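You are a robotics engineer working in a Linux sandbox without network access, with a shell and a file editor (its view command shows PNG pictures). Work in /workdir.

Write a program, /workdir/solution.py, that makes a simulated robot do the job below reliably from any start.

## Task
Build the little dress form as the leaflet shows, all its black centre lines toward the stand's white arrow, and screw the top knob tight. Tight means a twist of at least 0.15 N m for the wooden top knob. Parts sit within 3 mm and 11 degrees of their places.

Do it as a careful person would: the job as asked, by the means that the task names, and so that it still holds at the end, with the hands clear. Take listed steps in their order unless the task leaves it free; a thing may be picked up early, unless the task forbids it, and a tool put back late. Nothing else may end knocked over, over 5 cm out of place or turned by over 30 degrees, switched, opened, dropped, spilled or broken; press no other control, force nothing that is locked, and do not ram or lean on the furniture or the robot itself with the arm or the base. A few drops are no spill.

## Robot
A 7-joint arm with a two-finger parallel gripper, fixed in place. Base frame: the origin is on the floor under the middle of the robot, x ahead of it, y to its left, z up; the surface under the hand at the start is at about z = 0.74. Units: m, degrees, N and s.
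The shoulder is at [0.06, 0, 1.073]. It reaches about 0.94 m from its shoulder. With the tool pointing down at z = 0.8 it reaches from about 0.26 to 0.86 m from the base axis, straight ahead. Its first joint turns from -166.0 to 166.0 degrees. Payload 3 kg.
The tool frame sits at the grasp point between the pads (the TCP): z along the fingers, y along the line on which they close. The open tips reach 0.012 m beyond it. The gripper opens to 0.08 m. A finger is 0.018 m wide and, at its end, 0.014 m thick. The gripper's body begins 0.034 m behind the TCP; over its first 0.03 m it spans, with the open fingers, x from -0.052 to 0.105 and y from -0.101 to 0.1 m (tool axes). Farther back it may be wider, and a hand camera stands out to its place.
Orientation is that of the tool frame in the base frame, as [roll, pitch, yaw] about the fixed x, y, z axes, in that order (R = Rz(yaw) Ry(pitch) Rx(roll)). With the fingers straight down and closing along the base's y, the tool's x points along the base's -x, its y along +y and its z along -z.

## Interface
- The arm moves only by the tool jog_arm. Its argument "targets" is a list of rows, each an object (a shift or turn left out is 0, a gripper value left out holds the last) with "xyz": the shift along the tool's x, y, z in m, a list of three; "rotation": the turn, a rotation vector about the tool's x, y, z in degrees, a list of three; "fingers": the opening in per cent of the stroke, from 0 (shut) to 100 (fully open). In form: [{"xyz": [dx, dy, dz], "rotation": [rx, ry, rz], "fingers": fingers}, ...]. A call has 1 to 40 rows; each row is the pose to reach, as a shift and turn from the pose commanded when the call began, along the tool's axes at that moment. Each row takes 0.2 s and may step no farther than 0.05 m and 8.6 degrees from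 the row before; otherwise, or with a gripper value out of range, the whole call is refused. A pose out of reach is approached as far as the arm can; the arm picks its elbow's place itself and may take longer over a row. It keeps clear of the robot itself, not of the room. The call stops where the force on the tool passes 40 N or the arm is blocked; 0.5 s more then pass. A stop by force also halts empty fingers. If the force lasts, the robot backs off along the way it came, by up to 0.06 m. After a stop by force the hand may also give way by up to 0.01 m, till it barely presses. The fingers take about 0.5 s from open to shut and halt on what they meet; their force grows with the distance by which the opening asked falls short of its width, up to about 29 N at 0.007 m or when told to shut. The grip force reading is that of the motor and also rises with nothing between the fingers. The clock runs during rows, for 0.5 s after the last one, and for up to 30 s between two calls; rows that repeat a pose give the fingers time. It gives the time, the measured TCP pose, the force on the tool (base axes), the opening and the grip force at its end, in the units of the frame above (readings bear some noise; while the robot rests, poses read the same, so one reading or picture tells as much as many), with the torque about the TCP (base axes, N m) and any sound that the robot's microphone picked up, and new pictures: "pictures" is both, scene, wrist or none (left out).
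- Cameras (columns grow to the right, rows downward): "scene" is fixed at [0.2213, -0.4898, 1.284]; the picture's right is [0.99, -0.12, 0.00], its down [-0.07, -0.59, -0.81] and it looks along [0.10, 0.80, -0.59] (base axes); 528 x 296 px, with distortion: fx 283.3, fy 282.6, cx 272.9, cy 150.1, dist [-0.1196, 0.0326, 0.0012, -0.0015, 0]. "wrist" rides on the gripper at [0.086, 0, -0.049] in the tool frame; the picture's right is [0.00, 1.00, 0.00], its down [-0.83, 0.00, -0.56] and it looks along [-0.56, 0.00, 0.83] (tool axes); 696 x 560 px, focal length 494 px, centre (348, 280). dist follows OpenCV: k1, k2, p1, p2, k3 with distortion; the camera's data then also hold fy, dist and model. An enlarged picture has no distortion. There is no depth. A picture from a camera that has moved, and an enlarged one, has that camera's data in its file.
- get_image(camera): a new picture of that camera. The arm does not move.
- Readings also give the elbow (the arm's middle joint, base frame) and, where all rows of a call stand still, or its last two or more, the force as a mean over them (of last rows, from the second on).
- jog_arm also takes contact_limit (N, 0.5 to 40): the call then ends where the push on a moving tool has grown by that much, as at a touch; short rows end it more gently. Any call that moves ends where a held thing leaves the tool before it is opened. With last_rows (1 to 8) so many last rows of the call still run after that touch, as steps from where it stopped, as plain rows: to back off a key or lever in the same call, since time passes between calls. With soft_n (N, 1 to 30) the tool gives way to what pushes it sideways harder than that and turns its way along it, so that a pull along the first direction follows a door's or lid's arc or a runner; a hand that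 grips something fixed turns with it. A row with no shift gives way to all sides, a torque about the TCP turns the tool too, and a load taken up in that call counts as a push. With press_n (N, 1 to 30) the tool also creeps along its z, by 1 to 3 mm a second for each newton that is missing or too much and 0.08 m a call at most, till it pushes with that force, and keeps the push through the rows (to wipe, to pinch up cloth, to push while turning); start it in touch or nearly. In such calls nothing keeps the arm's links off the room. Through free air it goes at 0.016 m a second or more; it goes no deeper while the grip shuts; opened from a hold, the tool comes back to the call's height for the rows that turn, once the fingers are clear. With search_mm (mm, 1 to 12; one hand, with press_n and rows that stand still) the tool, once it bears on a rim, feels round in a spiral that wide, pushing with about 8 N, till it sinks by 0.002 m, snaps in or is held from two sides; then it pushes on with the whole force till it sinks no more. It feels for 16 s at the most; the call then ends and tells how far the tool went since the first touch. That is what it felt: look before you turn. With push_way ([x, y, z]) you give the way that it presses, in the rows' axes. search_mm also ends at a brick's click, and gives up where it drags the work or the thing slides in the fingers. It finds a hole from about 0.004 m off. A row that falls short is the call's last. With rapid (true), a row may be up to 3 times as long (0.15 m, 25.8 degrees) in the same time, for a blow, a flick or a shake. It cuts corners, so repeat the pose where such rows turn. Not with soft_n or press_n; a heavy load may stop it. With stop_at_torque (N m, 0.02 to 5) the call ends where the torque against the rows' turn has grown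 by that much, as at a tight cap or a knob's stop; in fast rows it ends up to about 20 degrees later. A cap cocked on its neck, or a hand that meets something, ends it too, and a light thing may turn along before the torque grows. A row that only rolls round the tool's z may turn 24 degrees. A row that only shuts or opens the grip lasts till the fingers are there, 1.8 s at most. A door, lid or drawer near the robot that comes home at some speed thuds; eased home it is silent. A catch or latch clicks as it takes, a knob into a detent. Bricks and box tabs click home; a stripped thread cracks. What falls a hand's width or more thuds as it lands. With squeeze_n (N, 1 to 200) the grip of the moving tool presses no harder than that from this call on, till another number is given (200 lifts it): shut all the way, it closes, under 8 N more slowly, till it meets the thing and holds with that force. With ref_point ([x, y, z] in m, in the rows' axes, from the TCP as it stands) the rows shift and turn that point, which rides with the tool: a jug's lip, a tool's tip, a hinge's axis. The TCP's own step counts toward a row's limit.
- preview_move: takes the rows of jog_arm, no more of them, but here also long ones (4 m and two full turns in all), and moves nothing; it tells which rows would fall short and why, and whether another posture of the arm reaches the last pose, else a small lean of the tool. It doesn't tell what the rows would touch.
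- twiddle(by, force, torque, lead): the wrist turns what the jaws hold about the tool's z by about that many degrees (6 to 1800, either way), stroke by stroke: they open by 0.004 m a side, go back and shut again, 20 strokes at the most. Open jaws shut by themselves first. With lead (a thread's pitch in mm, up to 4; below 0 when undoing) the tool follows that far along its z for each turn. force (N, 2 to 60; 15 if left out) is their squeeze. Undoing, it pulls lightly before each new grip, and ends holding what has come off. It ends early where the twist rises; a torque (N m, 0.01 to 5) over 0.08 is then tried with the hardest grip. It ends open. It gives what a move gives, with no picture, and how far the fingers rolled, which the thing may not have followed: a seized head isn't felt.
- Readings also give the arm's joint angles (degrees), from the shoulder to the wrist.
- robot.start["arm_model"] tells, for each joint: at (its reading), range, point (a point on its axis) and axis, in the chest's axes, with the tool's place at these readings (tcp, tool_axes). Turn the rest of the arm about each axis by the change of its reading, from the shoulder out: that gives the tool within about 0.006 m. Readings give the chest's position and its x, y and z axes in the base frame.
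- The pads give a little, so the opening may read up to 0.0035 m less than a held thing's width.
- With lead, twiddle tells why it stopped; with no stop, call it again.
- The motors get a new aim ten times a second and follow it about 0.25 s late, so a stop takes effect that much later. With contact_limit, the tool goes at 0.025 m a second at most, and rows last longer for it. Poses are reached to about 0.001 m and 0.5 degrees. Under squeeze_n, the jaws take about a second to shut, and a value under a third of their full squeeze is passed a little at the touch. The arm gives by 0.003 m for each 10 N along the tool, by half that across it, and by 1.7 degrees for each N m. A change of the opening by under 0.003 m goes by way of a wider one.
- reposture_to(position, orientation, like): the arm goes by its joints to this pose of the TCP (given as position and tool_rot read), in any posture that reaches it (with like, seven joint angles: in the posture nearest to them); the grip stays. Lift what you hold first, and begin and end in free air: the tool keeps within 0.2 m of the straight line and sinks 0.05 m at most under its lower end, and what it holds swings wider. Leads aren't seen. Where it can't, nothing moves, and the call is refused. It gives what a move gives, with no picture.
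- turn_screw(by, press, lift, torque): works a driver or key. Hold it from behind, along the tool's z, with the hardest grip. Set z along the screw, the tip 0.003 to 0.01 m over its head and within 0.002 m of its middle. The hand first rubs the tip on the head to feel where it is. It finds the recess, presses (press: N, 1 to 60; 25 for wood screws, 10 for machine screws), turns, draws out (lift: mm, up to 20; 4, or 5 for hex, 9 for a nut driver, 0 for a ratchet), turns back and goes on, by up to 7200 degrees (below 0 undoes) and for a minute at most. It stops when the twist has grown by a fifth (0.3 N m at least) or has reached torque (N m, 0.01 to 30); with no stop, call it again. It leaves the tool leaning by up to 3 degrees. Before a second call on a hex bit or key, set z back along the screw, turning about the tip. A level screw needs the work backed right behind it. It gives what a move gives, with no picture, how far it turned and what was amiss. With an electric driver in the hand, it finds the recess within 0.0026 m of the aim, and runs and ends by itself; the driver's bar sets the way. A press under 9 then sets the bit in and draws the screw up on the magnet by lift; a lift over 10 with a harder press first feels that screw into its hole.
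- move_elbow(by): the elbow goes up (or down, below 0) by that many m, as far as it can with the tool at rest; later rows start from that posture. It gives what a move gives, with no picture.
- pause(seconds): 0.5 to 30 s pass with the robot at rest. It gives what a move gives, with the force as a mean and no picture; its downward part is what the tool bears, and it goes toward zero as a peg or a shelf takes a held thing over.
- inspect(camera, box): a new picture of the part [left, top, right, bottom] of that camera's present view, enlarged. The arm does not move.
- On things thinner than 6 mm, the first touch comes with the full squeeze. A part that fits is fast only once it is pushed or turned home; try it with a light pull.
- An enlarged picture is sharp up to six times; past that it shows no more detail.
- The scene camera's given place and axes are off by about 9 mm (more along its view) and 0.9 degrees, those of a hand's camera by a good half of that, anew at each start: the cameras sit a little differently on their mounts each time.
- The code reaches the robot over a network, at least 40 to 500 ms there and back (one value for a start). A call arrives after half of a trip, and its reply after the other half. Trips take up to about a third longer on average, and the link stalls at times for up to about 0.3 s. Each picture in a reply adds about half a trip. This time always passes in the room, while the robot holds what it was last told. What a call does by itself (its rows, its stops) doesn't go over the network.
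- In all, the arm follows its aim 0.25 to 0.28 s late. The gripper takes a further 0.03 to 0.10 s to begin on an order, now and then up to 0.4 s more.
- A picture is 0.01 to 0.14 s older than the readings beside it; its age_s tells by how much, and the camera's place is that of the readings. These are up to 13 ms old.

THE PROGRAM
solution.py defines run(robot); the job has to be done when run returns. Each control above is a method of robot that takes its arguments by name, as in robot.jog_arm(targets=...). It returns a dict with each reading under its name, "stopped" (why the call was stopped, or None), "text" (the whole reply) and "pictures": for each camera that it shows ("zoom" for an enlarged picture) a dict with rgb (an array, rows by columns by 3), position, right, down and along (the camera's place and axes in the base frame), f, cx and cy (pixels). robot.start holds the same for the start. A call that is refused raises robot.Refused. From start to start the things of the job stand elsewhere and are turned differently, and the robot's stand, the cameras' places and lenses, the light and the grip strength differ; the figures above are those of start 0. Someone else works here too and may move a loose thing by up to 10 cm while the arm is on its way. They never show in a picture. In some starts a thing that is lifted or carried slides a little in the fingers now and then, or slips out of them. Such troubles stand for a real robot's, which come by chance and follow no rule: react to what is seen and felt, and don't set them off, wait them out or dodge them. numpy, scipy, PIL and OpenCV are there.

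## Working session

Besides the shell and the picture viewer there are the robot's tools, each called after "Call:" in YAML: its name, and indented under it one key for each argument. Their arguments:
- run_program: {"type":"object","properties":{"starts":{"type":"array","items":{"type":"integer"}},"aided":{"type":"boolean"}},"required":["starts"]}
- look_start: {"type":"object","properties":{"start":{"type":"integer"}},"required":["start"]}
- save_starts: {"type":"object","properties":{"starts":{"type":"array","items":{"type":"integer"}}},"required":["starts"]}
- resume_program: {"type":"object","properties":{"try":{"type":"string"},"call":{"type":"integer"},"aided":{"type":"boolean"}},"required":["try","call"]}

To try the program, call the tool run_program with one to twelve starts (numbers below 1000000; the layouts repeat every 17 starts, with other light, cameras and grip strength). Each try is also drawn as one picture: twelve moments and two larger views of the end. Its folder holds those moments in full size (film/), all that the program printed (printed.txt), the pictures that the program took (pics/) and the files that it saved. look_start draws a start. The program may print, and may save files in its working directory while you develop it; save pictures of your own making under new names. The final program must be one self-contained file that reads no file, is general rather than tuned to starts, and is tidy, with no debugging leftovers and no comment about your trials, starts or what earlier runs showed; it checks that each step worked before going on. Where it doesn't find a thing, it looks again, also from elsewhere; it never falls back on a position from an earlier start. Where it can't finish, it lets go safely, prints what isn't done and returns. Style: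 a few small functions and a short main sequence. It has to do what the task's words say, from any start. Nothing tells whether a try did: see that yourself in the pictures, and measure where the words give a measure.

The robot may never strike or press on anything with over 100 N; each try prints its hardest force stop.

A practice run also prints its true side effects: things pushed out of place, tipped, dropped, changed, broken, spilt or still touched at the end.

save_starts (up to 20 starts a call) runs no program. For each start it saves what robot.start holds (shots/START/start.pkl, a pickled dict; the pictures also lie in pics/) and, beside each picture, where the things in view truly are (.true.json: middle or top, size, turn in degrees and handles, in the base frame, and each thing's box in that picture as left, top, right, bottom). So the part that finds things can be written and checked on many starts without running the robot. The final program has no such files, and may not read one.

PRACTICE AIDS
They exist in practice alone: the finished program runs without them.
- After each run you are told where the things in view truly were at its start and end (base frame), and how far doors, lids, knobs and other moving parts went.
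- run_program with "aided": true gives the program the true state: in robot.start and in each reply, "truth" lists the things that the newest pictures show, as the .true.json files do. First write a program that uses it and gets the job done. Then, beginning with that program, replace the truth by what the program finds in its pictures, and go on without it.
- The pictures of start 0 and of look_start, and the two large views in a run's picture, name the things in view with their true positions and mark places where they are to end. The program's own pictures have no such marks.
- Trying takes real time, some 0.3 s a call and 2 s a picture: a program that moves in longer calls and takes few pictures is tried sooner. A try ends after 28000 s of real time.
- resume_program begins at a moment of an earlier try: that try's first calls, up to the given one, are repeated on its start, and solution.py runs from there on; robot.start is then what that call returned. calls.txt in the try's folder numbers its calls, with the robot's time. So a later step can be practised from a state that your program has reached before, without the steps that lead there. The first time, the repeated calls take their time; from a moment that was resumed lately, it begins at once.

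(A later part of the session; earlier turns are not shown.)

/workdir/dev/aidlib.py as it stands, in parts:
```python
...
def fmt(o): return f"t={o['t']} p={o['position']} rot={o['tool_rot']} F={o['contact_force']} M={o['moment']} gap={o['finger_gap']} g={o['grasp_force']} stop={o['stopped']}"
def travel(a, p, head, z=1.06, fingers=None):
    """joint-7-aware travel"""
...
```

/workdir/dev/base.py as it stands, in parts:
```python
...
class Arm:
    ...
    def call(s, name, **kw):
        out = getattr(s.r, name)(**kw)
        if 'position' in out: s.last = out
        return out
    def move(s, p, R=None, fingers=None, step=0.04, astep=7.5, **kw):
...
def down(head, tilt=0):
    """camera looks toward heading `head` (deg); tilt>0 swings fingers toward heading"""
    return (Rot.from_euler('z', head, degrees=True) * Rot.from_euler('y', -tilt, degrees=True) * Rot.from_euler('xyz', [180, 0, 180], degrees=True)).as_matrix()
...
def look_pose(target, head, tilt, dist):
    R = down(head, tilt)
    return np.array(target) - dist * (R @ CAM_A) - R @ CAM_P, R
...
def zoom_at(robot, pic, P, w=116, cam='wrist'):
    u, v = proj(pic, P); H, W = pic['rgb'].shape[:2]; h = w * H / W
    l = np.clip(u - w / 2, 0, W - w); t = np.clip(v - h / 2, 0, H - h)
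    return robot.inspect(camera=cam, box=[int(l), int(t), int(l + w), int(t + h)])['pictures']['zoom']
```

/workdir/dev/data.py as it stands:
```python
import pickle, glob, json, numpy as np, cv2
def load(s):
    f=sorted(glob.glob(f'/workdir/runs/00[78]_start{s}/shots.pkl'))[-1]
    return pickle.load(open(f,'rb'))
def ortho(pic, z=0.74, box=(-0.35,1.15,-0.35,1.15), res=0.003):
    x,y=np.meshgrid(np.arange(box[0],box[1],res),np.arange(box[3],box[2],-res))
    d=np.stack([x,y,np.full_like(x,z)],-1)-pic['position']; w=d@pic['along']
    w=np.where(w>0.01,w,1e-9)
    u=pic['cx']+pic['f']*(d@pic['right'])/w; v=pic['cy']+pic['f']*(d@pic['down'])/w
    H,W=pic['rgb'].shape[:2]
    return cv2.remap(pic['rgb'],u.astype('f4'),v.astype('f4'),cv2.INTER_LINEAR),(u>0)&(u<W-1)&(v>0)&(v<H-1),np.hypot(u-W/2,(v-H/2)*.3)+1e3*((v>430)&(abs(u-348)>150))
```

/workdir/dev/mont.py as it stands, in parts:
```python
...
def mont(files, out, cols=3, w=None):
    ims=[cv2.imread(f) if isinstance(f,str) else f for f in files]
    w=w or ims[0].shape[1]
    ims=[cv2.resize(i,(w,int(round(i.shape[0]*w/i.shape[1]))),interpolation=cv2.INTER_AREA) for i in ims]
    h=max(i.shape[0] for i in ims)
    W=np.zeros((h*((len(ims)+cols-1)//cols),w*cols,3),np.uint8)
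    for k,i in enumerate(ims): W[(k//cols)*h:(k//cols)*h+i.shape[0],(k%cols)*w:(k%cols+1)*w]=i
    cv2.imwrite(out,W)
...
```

View /workdir/m.png

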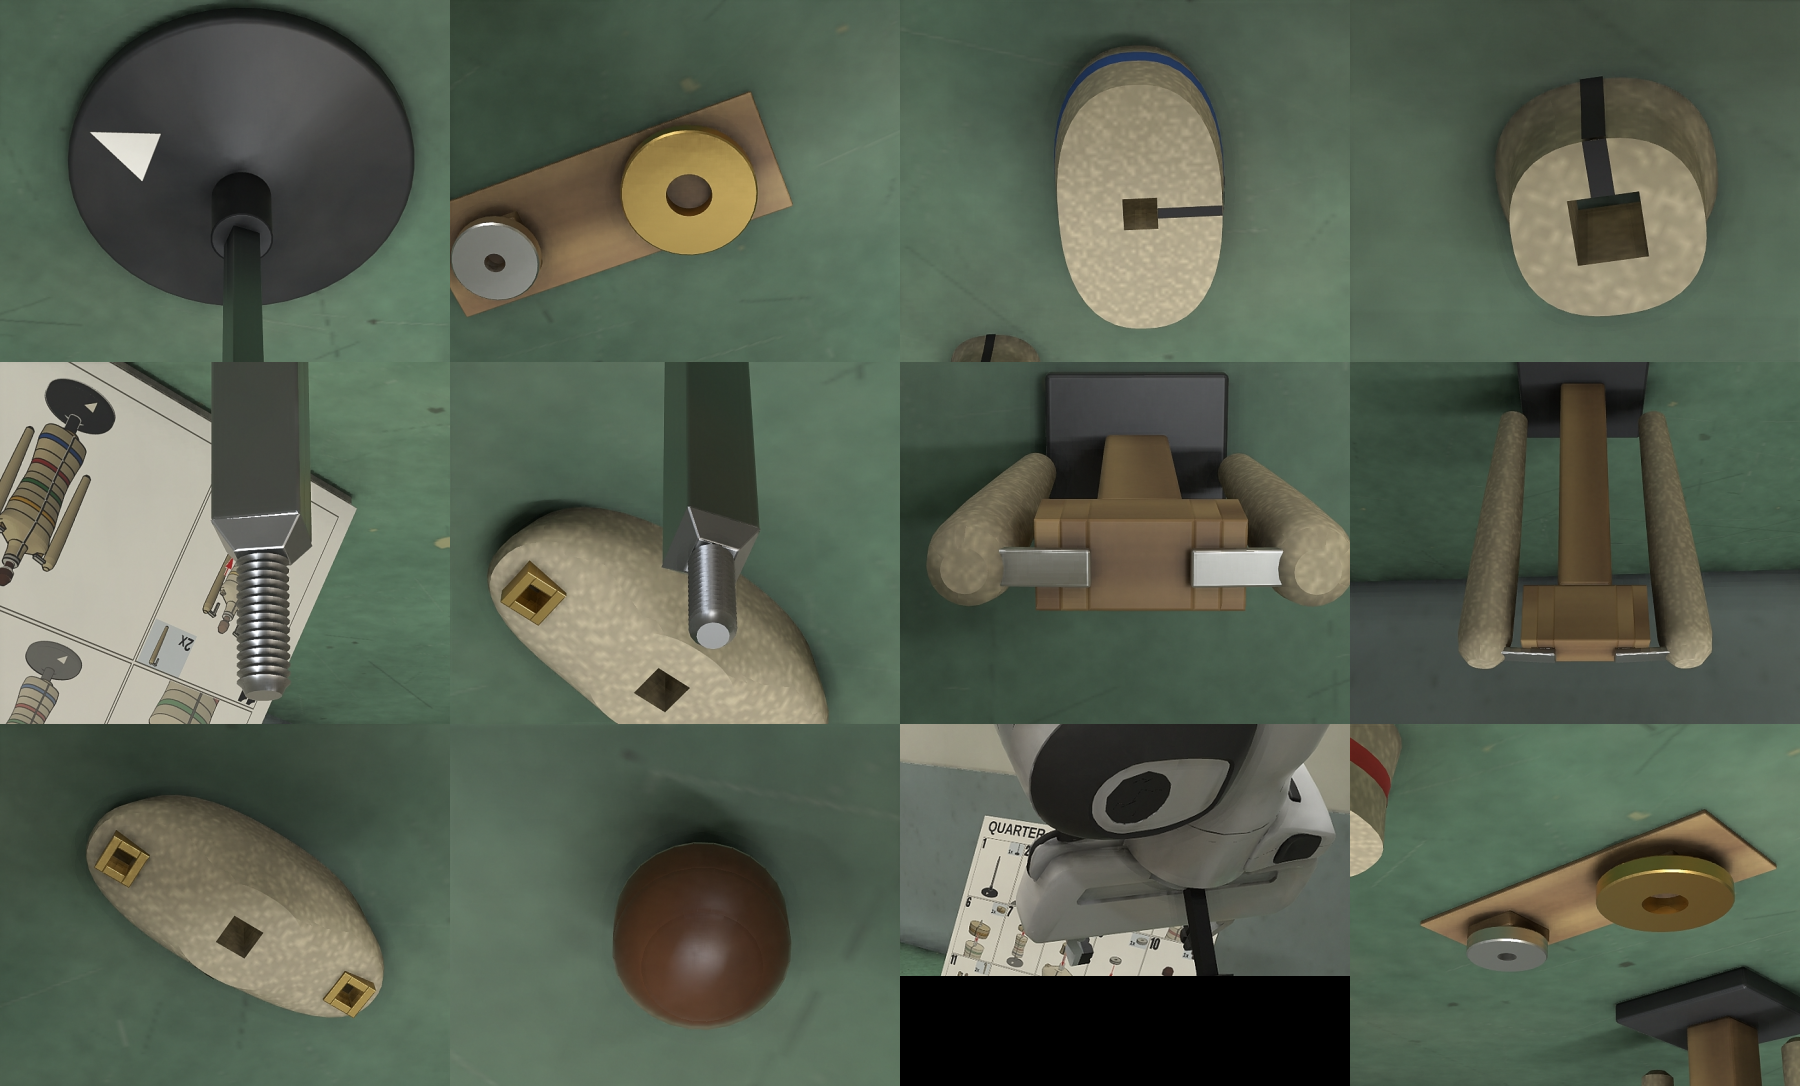

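View /workdir/leaf.png

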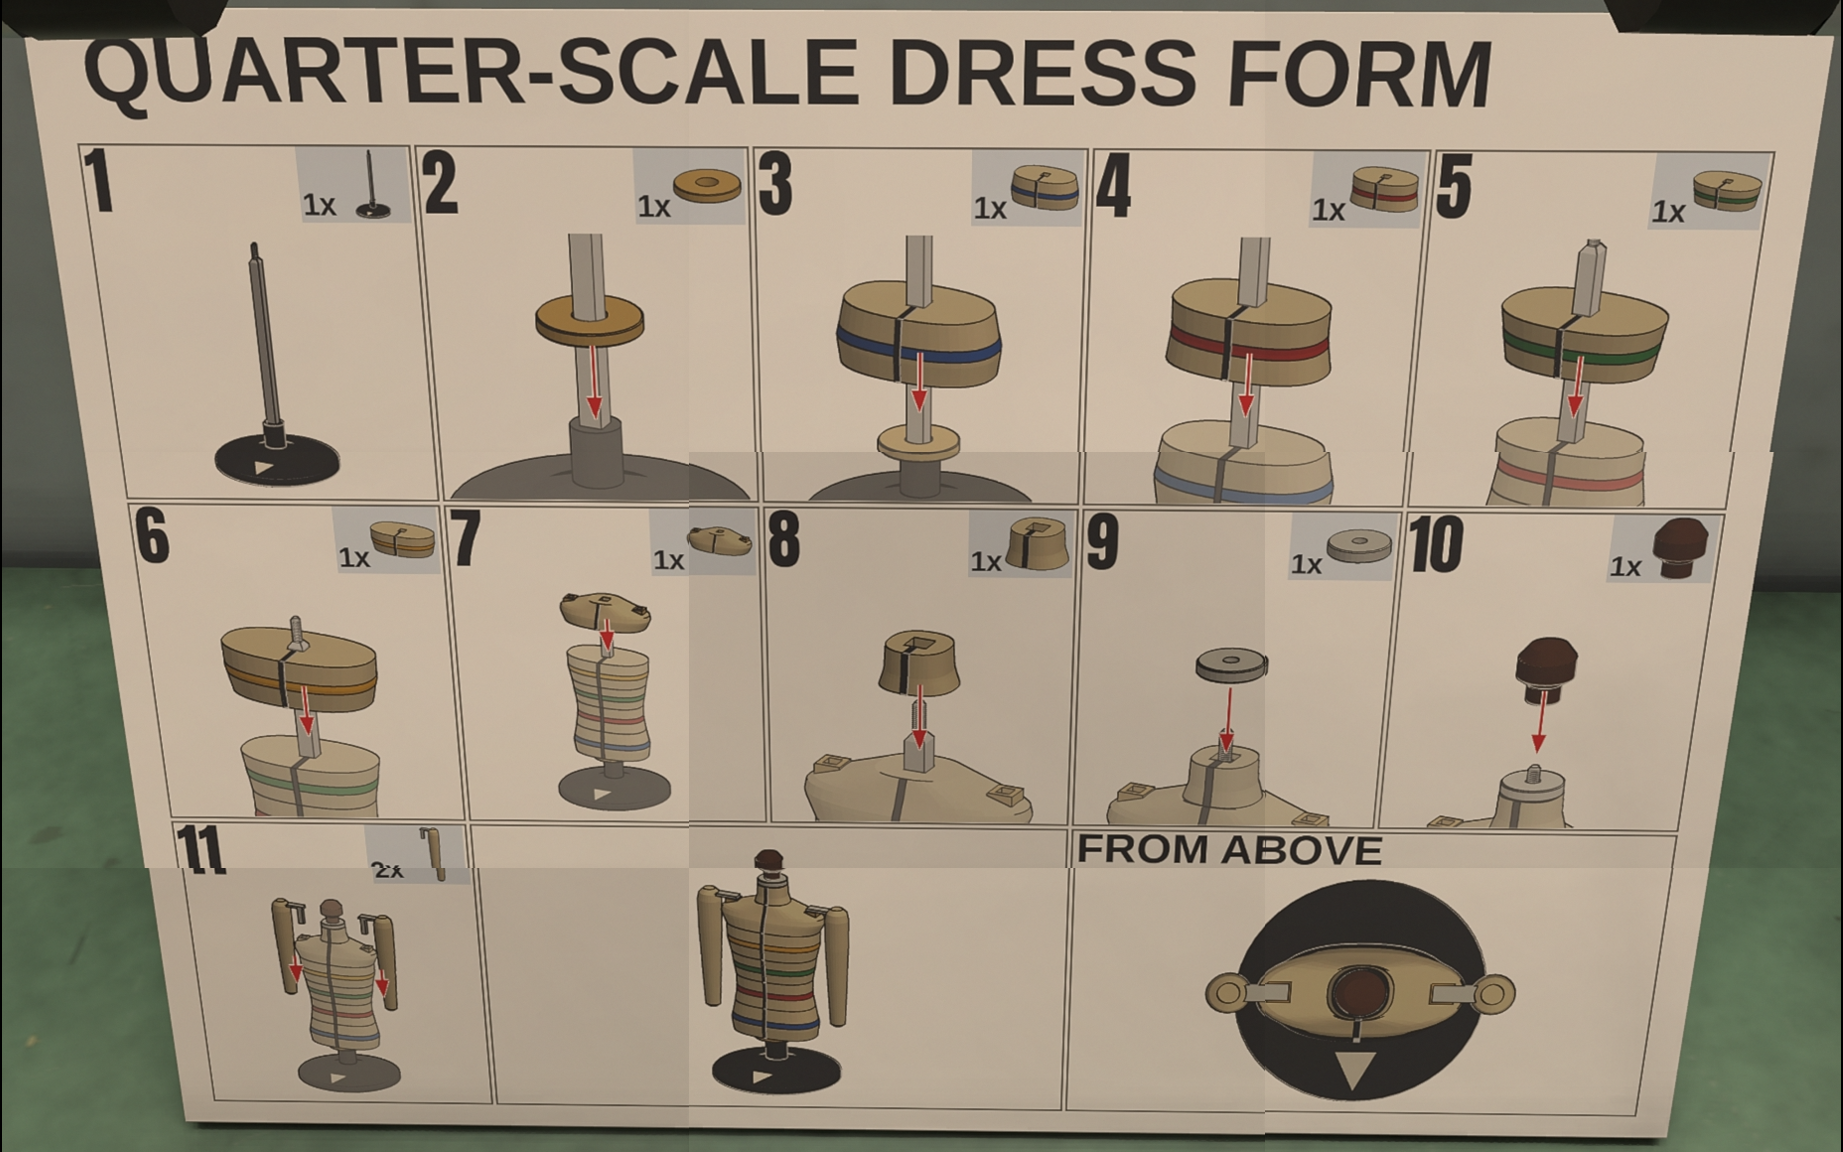

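```bash
cd /workdir && cat > dev/v4.py <<'E'
import sys; sys.path.insert(0,'dev')
from data import *; from mont import mont
ims=[]
for s in map(int,sys.argv[1:]):
    sh,T=load(s)
    ims+=[o['pictures']['wrist']['rgb'][:,:,::-1].copy() for _,o in sh[:4]]
mont(ims,'m.png',4,480)
print(sh[0][1].keys()); print(sh[0][1]['truth'][0]); print({k:v for k,v in sh[0][1]['pictures']['wrist'].items() if k!='rgb'})
E
python3 dev/v4.py 18 22 27 30
```

```text
dict_keys(['stopped', 'text', 'taken', 'truth', 'pictures'])
{'name': 'form stand', 'centre': [0.501, 0.534, 0.864], 'size': [0.132, 0.132, 0.249], 'yaw': -64.0, 'tilt': 0, 'foot_top_z': [0.74, 0.989]}
{'position': array([0.4342, 0.0685, 1.2656]), 'right': array([-0.1759,  0.9844, -0.0029]), 'down': array([0.9292, 0.167 , 0.3298]), 'along': array([ 0.3252,  0.0553, -0.9441]), 'f': 494.3, 'cx': 348.0, 'cy': 280.0, 'age_s': 0.109}
```

View /workdir/m.png

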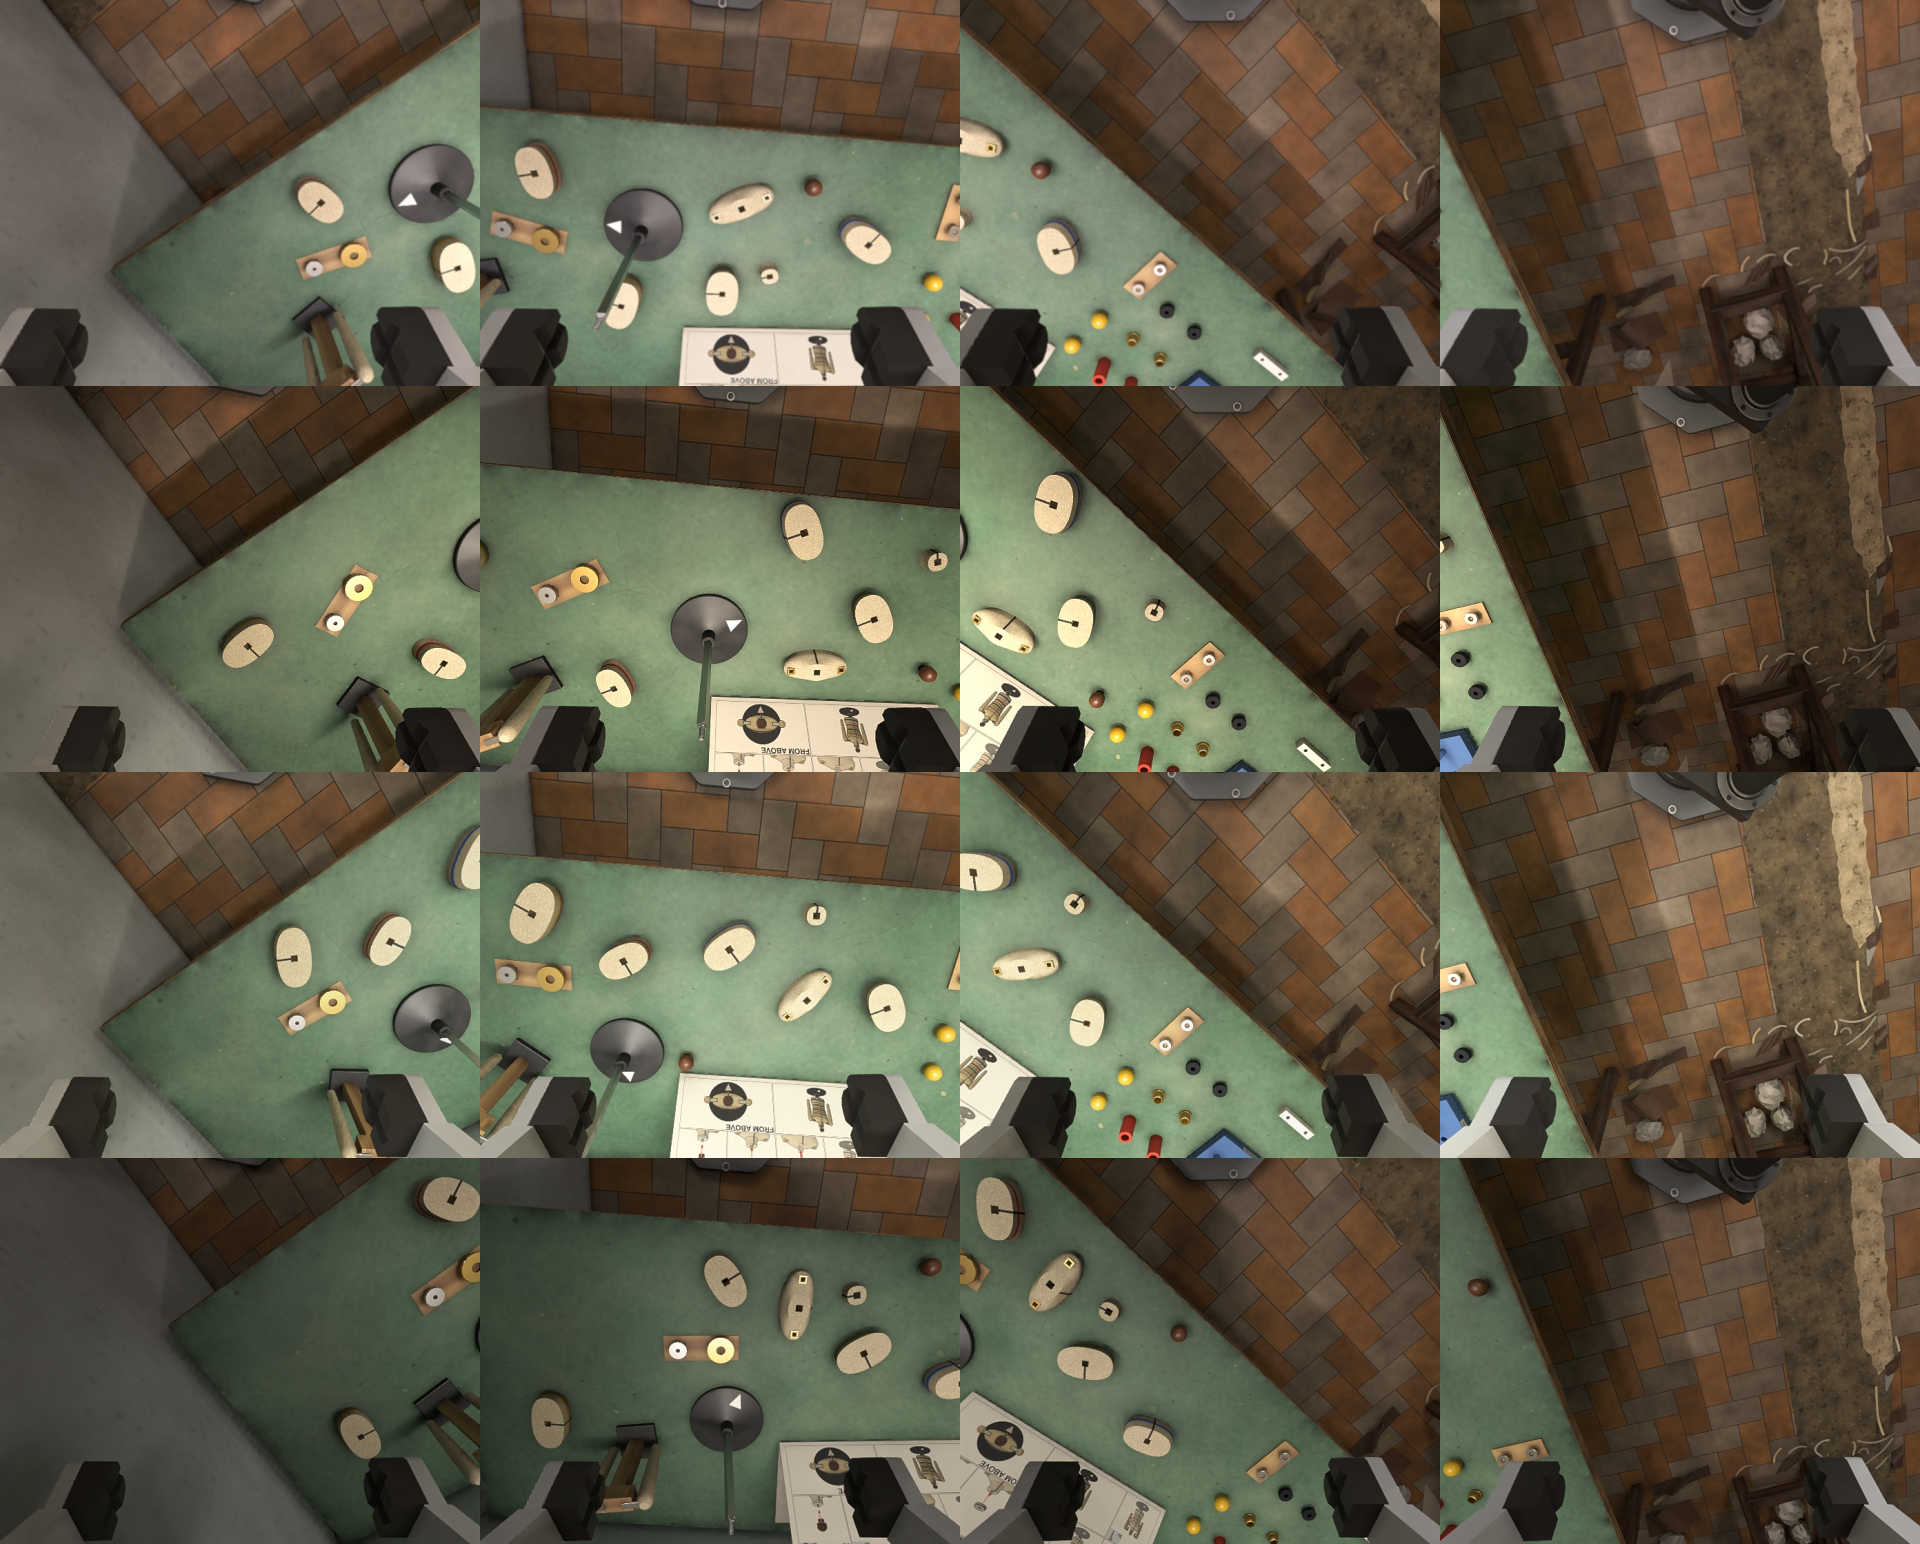

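```bash
cd /workdir && tail -5 runs/005_start0/calls.txt | cut -c1-250; tail -22 runs/005_start0/printed.txt | cut -c1-260; python3 - <<'E'
import pickle,sys,numpy as np
sys.path.insert(0,'dev')
from data import load
s=pickle.load(open('shots/0/start.pkl','rb'))
print(s.keys()); 
for j in s['arm_model']['joints'] if 'joints' in s['arm_model'] else s['arm_model'].items(): print(j)
for s in range(17,34):
    sh,T=load(s); o=[]
    for k,t in T.items():
        if k.split()[0] in('form','arm','hip','waist','rib','chest','shoulder','neck','wooden','ring'):
            c=t['centre']; o.append((k.split()[0][:4],round(float(np.hypot(c[0]-.06,c[1])),2),int(np.degrees(np.arctan2(c[1],c[0]-.06))),int(t['yaw'])))
    print(s%17,' '.join(f'{a}:{b},{c},{d}' for a,b,c,d in sorted(o)))
print(sorted(T))
E
```

```text
179 540.5 s get_image
180 554.4 s twiddle
181 554.8 s get_image
182 556.9 s jog_arm
183 558.4 s jog_arm
elbow: [-0.0199, -0.007, 1.3942]
chest position: [0.0, -0.0001, 1.073]
chest axes: [[1.0, 0.0, 0.0], [0.0, 1.0, 0.0], [0.0, 0.0, 1.0]]
stops so far: 1, the hardest at 40 N
fingers rolled: 29.0
strokes: 2
stopped: the twist at the wrist rose to the torque asked for
t: 556.9
position: [0.3523, 0.2264, 0.9999]
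tool_rot: [179.6, 1.0, -163.6]
contact_force: [0.0, 0.1, 0.2]
mean force: [0.08, 0.06, -0.02]
moment: [-0.02, 0.0, -0.01]
finger_gap: 0.047
grasp_force: 0.0
joint angles: [22.6, -27.4, 15.7, 157.0, 9.5, 48.9, 14.0]
elbow: [-0.0199, -0.007, 1.3942]
joints allow a turn about the tool's z of: [130.0, -280.0]
chest position: [0.0, -0.0001, 1.073]
chest axes: [[1.0, 0.0, 0.0], [0.0, 1.0, 0.0], [0.0, 0.0, 1.0]]
stops so far: 1, the hardest at 40 N
[('form stand', [0.352, 0.226, 0.864], 20.0, 0), ('wooden top knob', [0.352, 0.226, 0.994], 96.0, 0)]
dict_keys(['stopped', 'text', 't', 'position', 'tool_rot', 'contact_force', 'moment', 'finger_gap', 'grasp_force', 'joint angles', 'elbow', 'chest position', 'chest axes', 'pictures', 'arm_model'])
('at', [14.97, -27.44, 1.1, 151.57, 0.62, 55.86, 15.6])
('range', [[-164.0, 164.0], [-99.0, 99.0], [-164.0, 164.0], [6.0, 174.0], [-164.0, 164.0], [-33.0, 179.0], [-209.0, 119.0]])
('point', [[0.06, 0.0, 0.0], [0.06, 0.0, 0.0], [-0.0807, -0.0376, 0.2804], [-0.0104, -0.0172, 0.3185], [0.3401, 0.0816, 0.1713], [0.3401, 0.0816, 0.1713], [0.4249, 0.1053, 0.0643]])
('axis', [[0.0, 0.0, 1.0], [-0.2583, 0.9661, 0.0], [-0.4452, -0.119, 0.8875], [-0.2747, 0.9615, -0.0089], [0.7972, 0.2226, -0.5612], [-0.269, 0.9632, 0.0], [0.0, 0.0, -1.0]])
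('slides', [False, False, False, False, False, False, False])
('tcp', [0.4249, 0.1053, -0.0357])
('tool_axes', [[-1.0, -0.0001, 0.0], [-0.0001, 1.0, 0.0], [0.0, 0.0, -1.0]])
0 arm:0.69,19,-48 ches:0.62,-4,-64 form:0.37,37,20 hip:0.51,56,-126 neck:0.59,50,-36 rib:0.4,69,-42 ring:0.56,16,-51 shou:0.55,37,92 wais:0.44,9,51 wood:0.55,74,86
1 arm:0.83,20,-33 ches:0.78,37,32 form:0.63,39,44 hip:0.69,70,-77 neck:0.72,57,62 rib:0.74,50,48 ring:0.71,23,-59 shou:0.59,54,163 wais:0.59,22,59 wood:0.57,65,-164
2 arm:0.7,19,-59 ches:0.53,13,-126 form:0.8,41,60 hip:0.56,64,119 neck:0.67,83,82 rib:0.76,71,-159 ring:0.52,28,-38 shou:0.7,56,116 wais:0.54,48,-56 wood:0.54,40,-153
3 arm:0.71,21,-47 ches:0.62,14,-85 form:0.59,44,41 hip:0.38,29,-64 neck:0.65,82,-66 rib:0.43,55,-30 ring:0.48,28,-45 shou:0.58,57,56 wais:0.47,5,7 wood:0.47,79,-71
4 arm:0.7,54,-6 ches:0.69,38,66 form:0.48,78,35 hip:0.52,100,-135 neck:0.41,97,45 rib:0.57,112,-118 ring:0.54,53,-22 shou:0.71,70,48 wais:0.59,32,180 wood:0.51,40,49
5 arm:0.82,25,-18 ches:0.67,10,144 form:0.65,47,-108 hip:0.49,63,70 neck:0.62,82,-27 rib:0.66,71,74 ring:0.62,25,-17 shou:0.73,62,-38 wais:0.77,35,73 wood:0.81,76,35
6 arm:0.73,31,-59 ches:0.71,14,101 form:0.69,44,-116 hip:0.55,57,142 neck:0.71,70,138 rib:0.65,82,-92 ring:0.52,28,-65 shou:0.66,62,-45 wais:0.43,52,122 wood:0.43,41,-99
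7 arm:0.74,18,-15 ches:0.73,6,-154 form:0.43,14,-156 hip:0.46,53,176 neck:0.36,45,-2 rib:0.56,36,-103 ring:0.58,19,-55 shou:0.6,58,-114 wais:0.55,1,-31 wood:0.43,67,-128
8 arm:0.77,18,-36 ches:0.79,5,-38 form:0.83,30,49 hip:0.47,59,-171 neck:0.45,40,90 rib:0.57,39,-168 ring:0.7,27,-37 shou:0.64,55,-155 wais:0.56,7,77 wood:0.68,40,174
9 arm:0.75,18,-8 ches:0.66,10,0 form:0.59,36,56 hip:0.41,35,5 neck:0.51,60,-136 rib:0.49,81,60 ring:0.46,16,-65 shou:0.64,51,-47 wais:0.59,-1,-102 wood:0.39,9,-41
10 arm:0.82,23,-82 ches:0.54,18,17 form:0.74,36,141 hip:0.52,51,175 neck:0.5,67,-42 rib:0.68,73,73 ring:0.65,21,-47 shou:0.63,62,-173 wais:0.56,34,166 wood:0.74,45,29
11 arm:0.72,21,-20 ches:0.47,12,-7 form:0.53,39,-126 hip:0.36,35,11 neck:0.57,63,-111 rib:0.39,58,73 ring:0.59,17,-32 shou:0.62,79,69 wais:0.71,32,-26 wood:0.51,51,-140
12 arm:0.67,45,-81 ches:0.46,23,-129 form:0.58,62,-118 hip:0.66,79,52 neck:0.46,66,69 rib:0.65,93,177 ring:0.51,45,-34 shou:0.77,78,131 wais:0.76,34,115 wood:0.4,37,1
13 arm:0.75,37,-36 ches:0.74,26,-137 form:0.69,50,-64 hip:0.73,82,-26 neck:0.51,73,58 rib:0.6,71,170 ring:0.56,46,-41 shou:0.5,63,-135 wais:0.44,50,-99 wood:0.53,86,-108
14 arm:0.79,11,-78 ches:0.54,4,162 form:0.6,29,66 hip:0.6,61,66 neck:0.42,55,-147 rib:0.43,68,-162 ring:0.62,12,-68 shou:0.44,30,140 wais:0.62,46,146 wood:0.63,71,-14
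15 arm:0.75,24,-68 ches:0.7,41,148 form:0.66,55,-137 hip:0.5,52,-137 neck:0.64,72,118 rib:0.53,76,40 ring:0.56,31,-44 shou:0.72,66,-54 wais:0.44,28,-118 wood:0.44,64,-124
16 arm:0.62,20,-72 ches:0.62,-2,171 form:0.48,34,-82 hip:0.41,55,-123 neck:0.45,68,180 rib:0.53,60,125 ring:0.52,13,-51 shou:0.46,81,16 wais:0.46,3,-104 wood:0.34,41,83
['arm rest', 'black thumb nut', 'brass seat ring', 'chest section', 'dress form leaflet', 'form stand', 'hip section', 'neck section', 'padded arm-72', 'padded arm108', 'rib section', 'ring rest', 'shoulder section', 'steel neck ring', 'thick washer', 'waist section', 'washer rest', 'wooden top knob', 'yellow fly weight']
```

```bash
cd /workdir && cat start0/pics/000_wrist.json; ls start0/pics shots/0 shots/0/pics; cat > dev/exp5.py <<'E'
def run(robot):
    a = Arm(robot); shots = []
    S = np.array([.352, .226]); a.call('jog_arm', targets=[dict(fingers=100)] * 2)
    def shot(tag, zooms=()):
        a.call('jog_arm', targets=[{}] * 4)
        o = robot.get_image(camera='wrist'); shots.append((tag, o['pictures']['wrist'], o['truth']))
        for P, w in zooms: shots.append((tag + 'z', zoom_at(robot, o['pictures']['wrist'], P, w), o['truth']))
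    def view(tag, P, head, tilt, dist, zooms=()):
        p, R = look_pose(P, head, tilt, dist)
        a.move([a.p[0], a.p[1], max(a.p[2], 1.08)]); a.move(a.p, down(np.degrees(np.arctan2(-a.R[1, 0], -a.R[0, 0]))))
        travel(a, p, head, z=max(p[2], 1.08)); a.move(a.p, R)
        o = a.move(p, R); print(tag, fmt(o)); shot(tag, zooms)
    Z = [([*S, z], 200) for z in (.79, .87, .96)]
    view('front', [*S, .87], 110, 38, .30, Z)
    view('side', [*S, .88], 200, 30, .30, Z)
    for h in (20, 110, 200, -70):
        view('top', [*S, .95], h, 0, .2, [([*S, .95], 330)])
    A = np.array([.711, .225])
    view('rest', [*A, .83], 42, 25, .27, [([*A, .885], 200), ([*A, .77], 200)])
    view('rest', [*A, .87], 132, 20, .24, [([*A, .885], 200), ([*A, .77], 200)])
    view('rest', [*A, .9], 42, -15, .2, [([*A, .9], 300)])
    view('rest', [*A, .9], -48, 0, .2, [([*A, .9], 300)])
    view('rings', [.599, .162, .75], 39, 0, .25, [([.599, .162, .75], 300)])
    view('rings', [.599, .162, .75], 129, 0, .25, [([.599, .162, .75], 300)])
    a.move([a.p[0], a.p[1], 1.08])
    pickle.dump([(t, {**p, 'rgb': cv2.imencode('.png', p['rgb'])[1]}, tr) for t, p, tr in shots], open('shots.pkl', 'wb'))
E
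cat dev/base.py dev/aidlib.py dev/exp5.py > solution.py
```

```text
{"position": [0.3386, 0.1058, 1.0863], "right": [0.0002, 1.0, 0.0005], "down": [0.8276, -0.0005, 0.5612], "along": [0.5612, 0.0004, -0.8276], "f": 494.3, "cx": 348.0, "cy": 280.0, "age_s": 0.041}shots/0:
pics
start.pkl

shots/0/pics:
000_scene.json
000_scene.png
000_scene.true.json
000_wrist.json
000_wrist.png
000_wrist.true.json

start0/pics:
000_scene.json
000_scene.png
000_wrist.json
000_wrist.png
```

Call:
resume_program:
  try: "005_start0"
  call: 183
  aided: true

```text
start 0: the program ran to its end; ended at 717 s after 106 calls; force stops 1, the hardest at 40 N; side effects: none; picture: runs/010_start0/film.png
truly, at the start (base frame, m): form stand middle [0.352, 0.226, 0.864], turned 20.0 degrees; brass seat ring middle [0.578, 0.187, 0.751], turned 129.0 degrees; hip section middle [0.341, 0.42, 0.758], turned -126.0 degrees; waist section middle [0.496, 0.074, 0.756], turned 51.0 degrees; rib section middle [0.197, 0.374, 0.754], turned -42.0 degrees; chest section middle [0.674, -0.053, 0.756], turned -64.0 degrees; shoulder section middle [0.495, 0.336, 0.755], turned 92.0 degrees; neck section middle [0.437, 0.451, 0.75], turned -36.0 degrees; steel neck ring middle [0.623, 0.133, 0.751], turned 129.0 degrees; padded arm middle [0.732, 0.202, 0.835], turned -48.0 degrees; padded arm middle [0.691, 0.248, 0.835], turned 132.0 degrees; wooden top knob middle [0.205, 0.529, 0.755], turned 86.0 degrees; ring rest middle [0.599, 0.162, 0.744], turned -51.0 degrees; arm rest middle [0.711, 0.225, 0.82], turned -48.0 degrees
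truly, at the end (base frame, m): form stand middle [0.352, 0.226, 0.864], turned 20.0 degrees; hip section middle [0.352, 0.226, 0.814], turned 20.0 degrees; waist section middle [0.489, 0.149, 0.756], turned 50.0 degrees; rib section middle [0.352, 0.226, 0.846], turned 20.0 degrees; chest section middle [0.352, 0.226, 0.876], turned 20.0 degrees; shoulder section middle [0.352, 0.226, 0.907], turned 20.0 degrees; neck section middle [0.437, 0.451, 0.75], turned -36.0 degrees; steel neck ring middle [0.352, 0.227, 0.976], turned 59.0 degrees; padded arm middle [0.732, 0.202, 0.835], turned -48.0 degrees; padded arm middle [0.691, 0.248, 0.835], turned 132.0 degrees; wooden top knob middle [0.352, 0.226, 0.994], turned 96.0 degrees; arm rest middle [0.711, 0.225, 0.82], turned -48.0 degrees; ring rest middle [0.597, 0.161, 0.744], turned -52.0 degrees
front t=569.3 p=[0.416, 0.0497, 0.9774] rot=[179.8, 38.0, -70.2] F=[-0.8, 0.0, -0.6] M=[0.0, -0.01, -0.02] gap=0.0801 g=0.1 stop=None
side t=583.4 p=[0.5129, 0.2824, 1.01] rot=[180.0, 30.5, 20.1] F=[-0.5, 0.4, 0.1] M=[0.0, -0.03, 0.05] gap=0.0801 g=0.0 stop=None
top t=599.6 p=[0.3264, 0.2166, 1.067] rot=[179.6, 0.0, -160.2] F=[-0.2, 0.1, 0.0] M=[0.0, 0.02, -0.03] gap=0.0801 g=0.1 stop=None
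top t=610.4 p=[0.3606, 0.2005, 1.066] rot=[-180.0, -0.1, -70.2] F=[0.4, -0.7, -0.6] M=[0.02, -0.03, -0.01] gap=0.0801 g=0.1 stop=None
top t=621.1 p=[0.3765, 0.2352, 1.0662] rot=[-179.9, -0.1, 20.1] F=[0.0, 0.8, -0.3] M=[-0.07, -0.01, 0.02] gap=0.0801 g=0.0 stop=None
top t=637.5 p=[0.3425, 0.2501, 1.0656] rot=[-179.9, 0.3, 110.1] F=[-0.8, 0.1, -0.2] M=[0.01, -0.03, 0.04] gap=0.0801 g=0.0 stop=None
rest t=649.9 p=[0.6132, 0.1356, 0.9622] rot=[-179.9, 25.0, -138.3] F=[-0.5, -0.8, 0.8] M=[-0.03, 0.07, 0.02] gap=0.0801 g=0.1 stop=None
rest t=663.7 p=[0.7758, 0.1528, 0.9935] rot=[-179.8, 20.1, -47.8] F=[0.1, 1.2, 0.4] M=[0.01, 0.0, 0.0] gap=0.0801 g=0.1 stop=None
rest t=676.7 p=[0.7136, 0.2283, 1.0194] rot=[-180.0, -15.1, -138.0] F=[0.9, -0.5, 0.4] M=[0.0, -0.02, -0.02] gap=0.0801 g=0.0 stop=None
rest t=688.3 p=[0.6936, 0.2441, 1.0165] rot=[-179.8, -0.1, 132.0] F=[-0.3, 1.1, 0.2] M=[0.01, 0.0, 0.0] gap=0.0801 g=0.1 stop=None
rings t=699.9 p=[0.5566, 0.1281, 0.9087] rot=[179.9, 0.2, -141.4] F=[0.3, -0.1, 0.1] M=[0.0, 0.0, 0.01] gap=0.0801 g=0.2 stop=None
rings t=712.2 p=[0.6339, 0.1196, 0.9087] rot=[-179.9, 0.0, -51.3] F=[-0.5, 0.5, 0.2] M=[-0.02, -0.05, 0.03] gap=0.0801 g=0.1 stop=None
```

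```bash
cd /workdir && ls runs/010_start0 && cat >> dev/data.py <<'E'
def packed(f):
    return [(t,{**p,'rgb':cv2.imdecode(p['rgb'],1)},tr) for t,p,tr in pickle.load(open(f,'rb'))]
E
python3 - <<'E'
import sys; sys.path.insert(0,'dev')
from data import *; from mont import mont
S=packed('runs/010_start0/shots.pkl')
print([(i,t,p['rgb'].shape) for i,(t,p,_) in enumerate(S)])
mont([p['rgb'][:,:,::-1].copy() for t,p,_ in S if t.endswith('z')],'m.png',5,390)
E
```

```text
calls.txt
film
film.png
pics
printed.txt
shots.pkl
solution.py
[(0, 'front', (560, 696, 3)), (1, 'frontz', (560, 696, 3)), (2, 'frontz', (560, 696, 3)), (3, 'frontz', (560, 696, 3)), (4, 'side', (560, 696, 3)), (5, 'sidez', (560, 696, 3)), (6, 'sidez', (560, 696, 3)), (7, 'sidez', (560, 696, 3)), (8, 'top', (560, 696, 3)), (9, 'topz', (560, 696, 3)), (10, 'top', (560, 696, 3)), (11, 'topz', (560, 696, 3)), (12, 'top', (560, 696, 3)), (13, 'topz', (560, 696, 3)), (14, 'top', (560, 696, 3)), (15, 'topz', (560, 696, 3)), (16, 'rest', (560, 696, 3)), (17, 'restz', (560, 696, 3)), (18, 'restz', (560, 696, 3)), (19, 'rest', (560, 696, 3)), (20, 'restz', (560, 696, 3)), (21, 'restz', (560, 696, 3)), (22, 'rest', (560, 696, 3)), (23, 'restz', (560, 696, 3)), (24, 'rest', (560, 696, 3)), (25, 'restz', (560, 696, 3)), (26, 'rings', (560, 696, 3)), (27, 'ringsz', (560, 696, 3)), (28, 'rings', (560, 696, 3)), (29, 'ringsz', (560, 696, 3))]
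```

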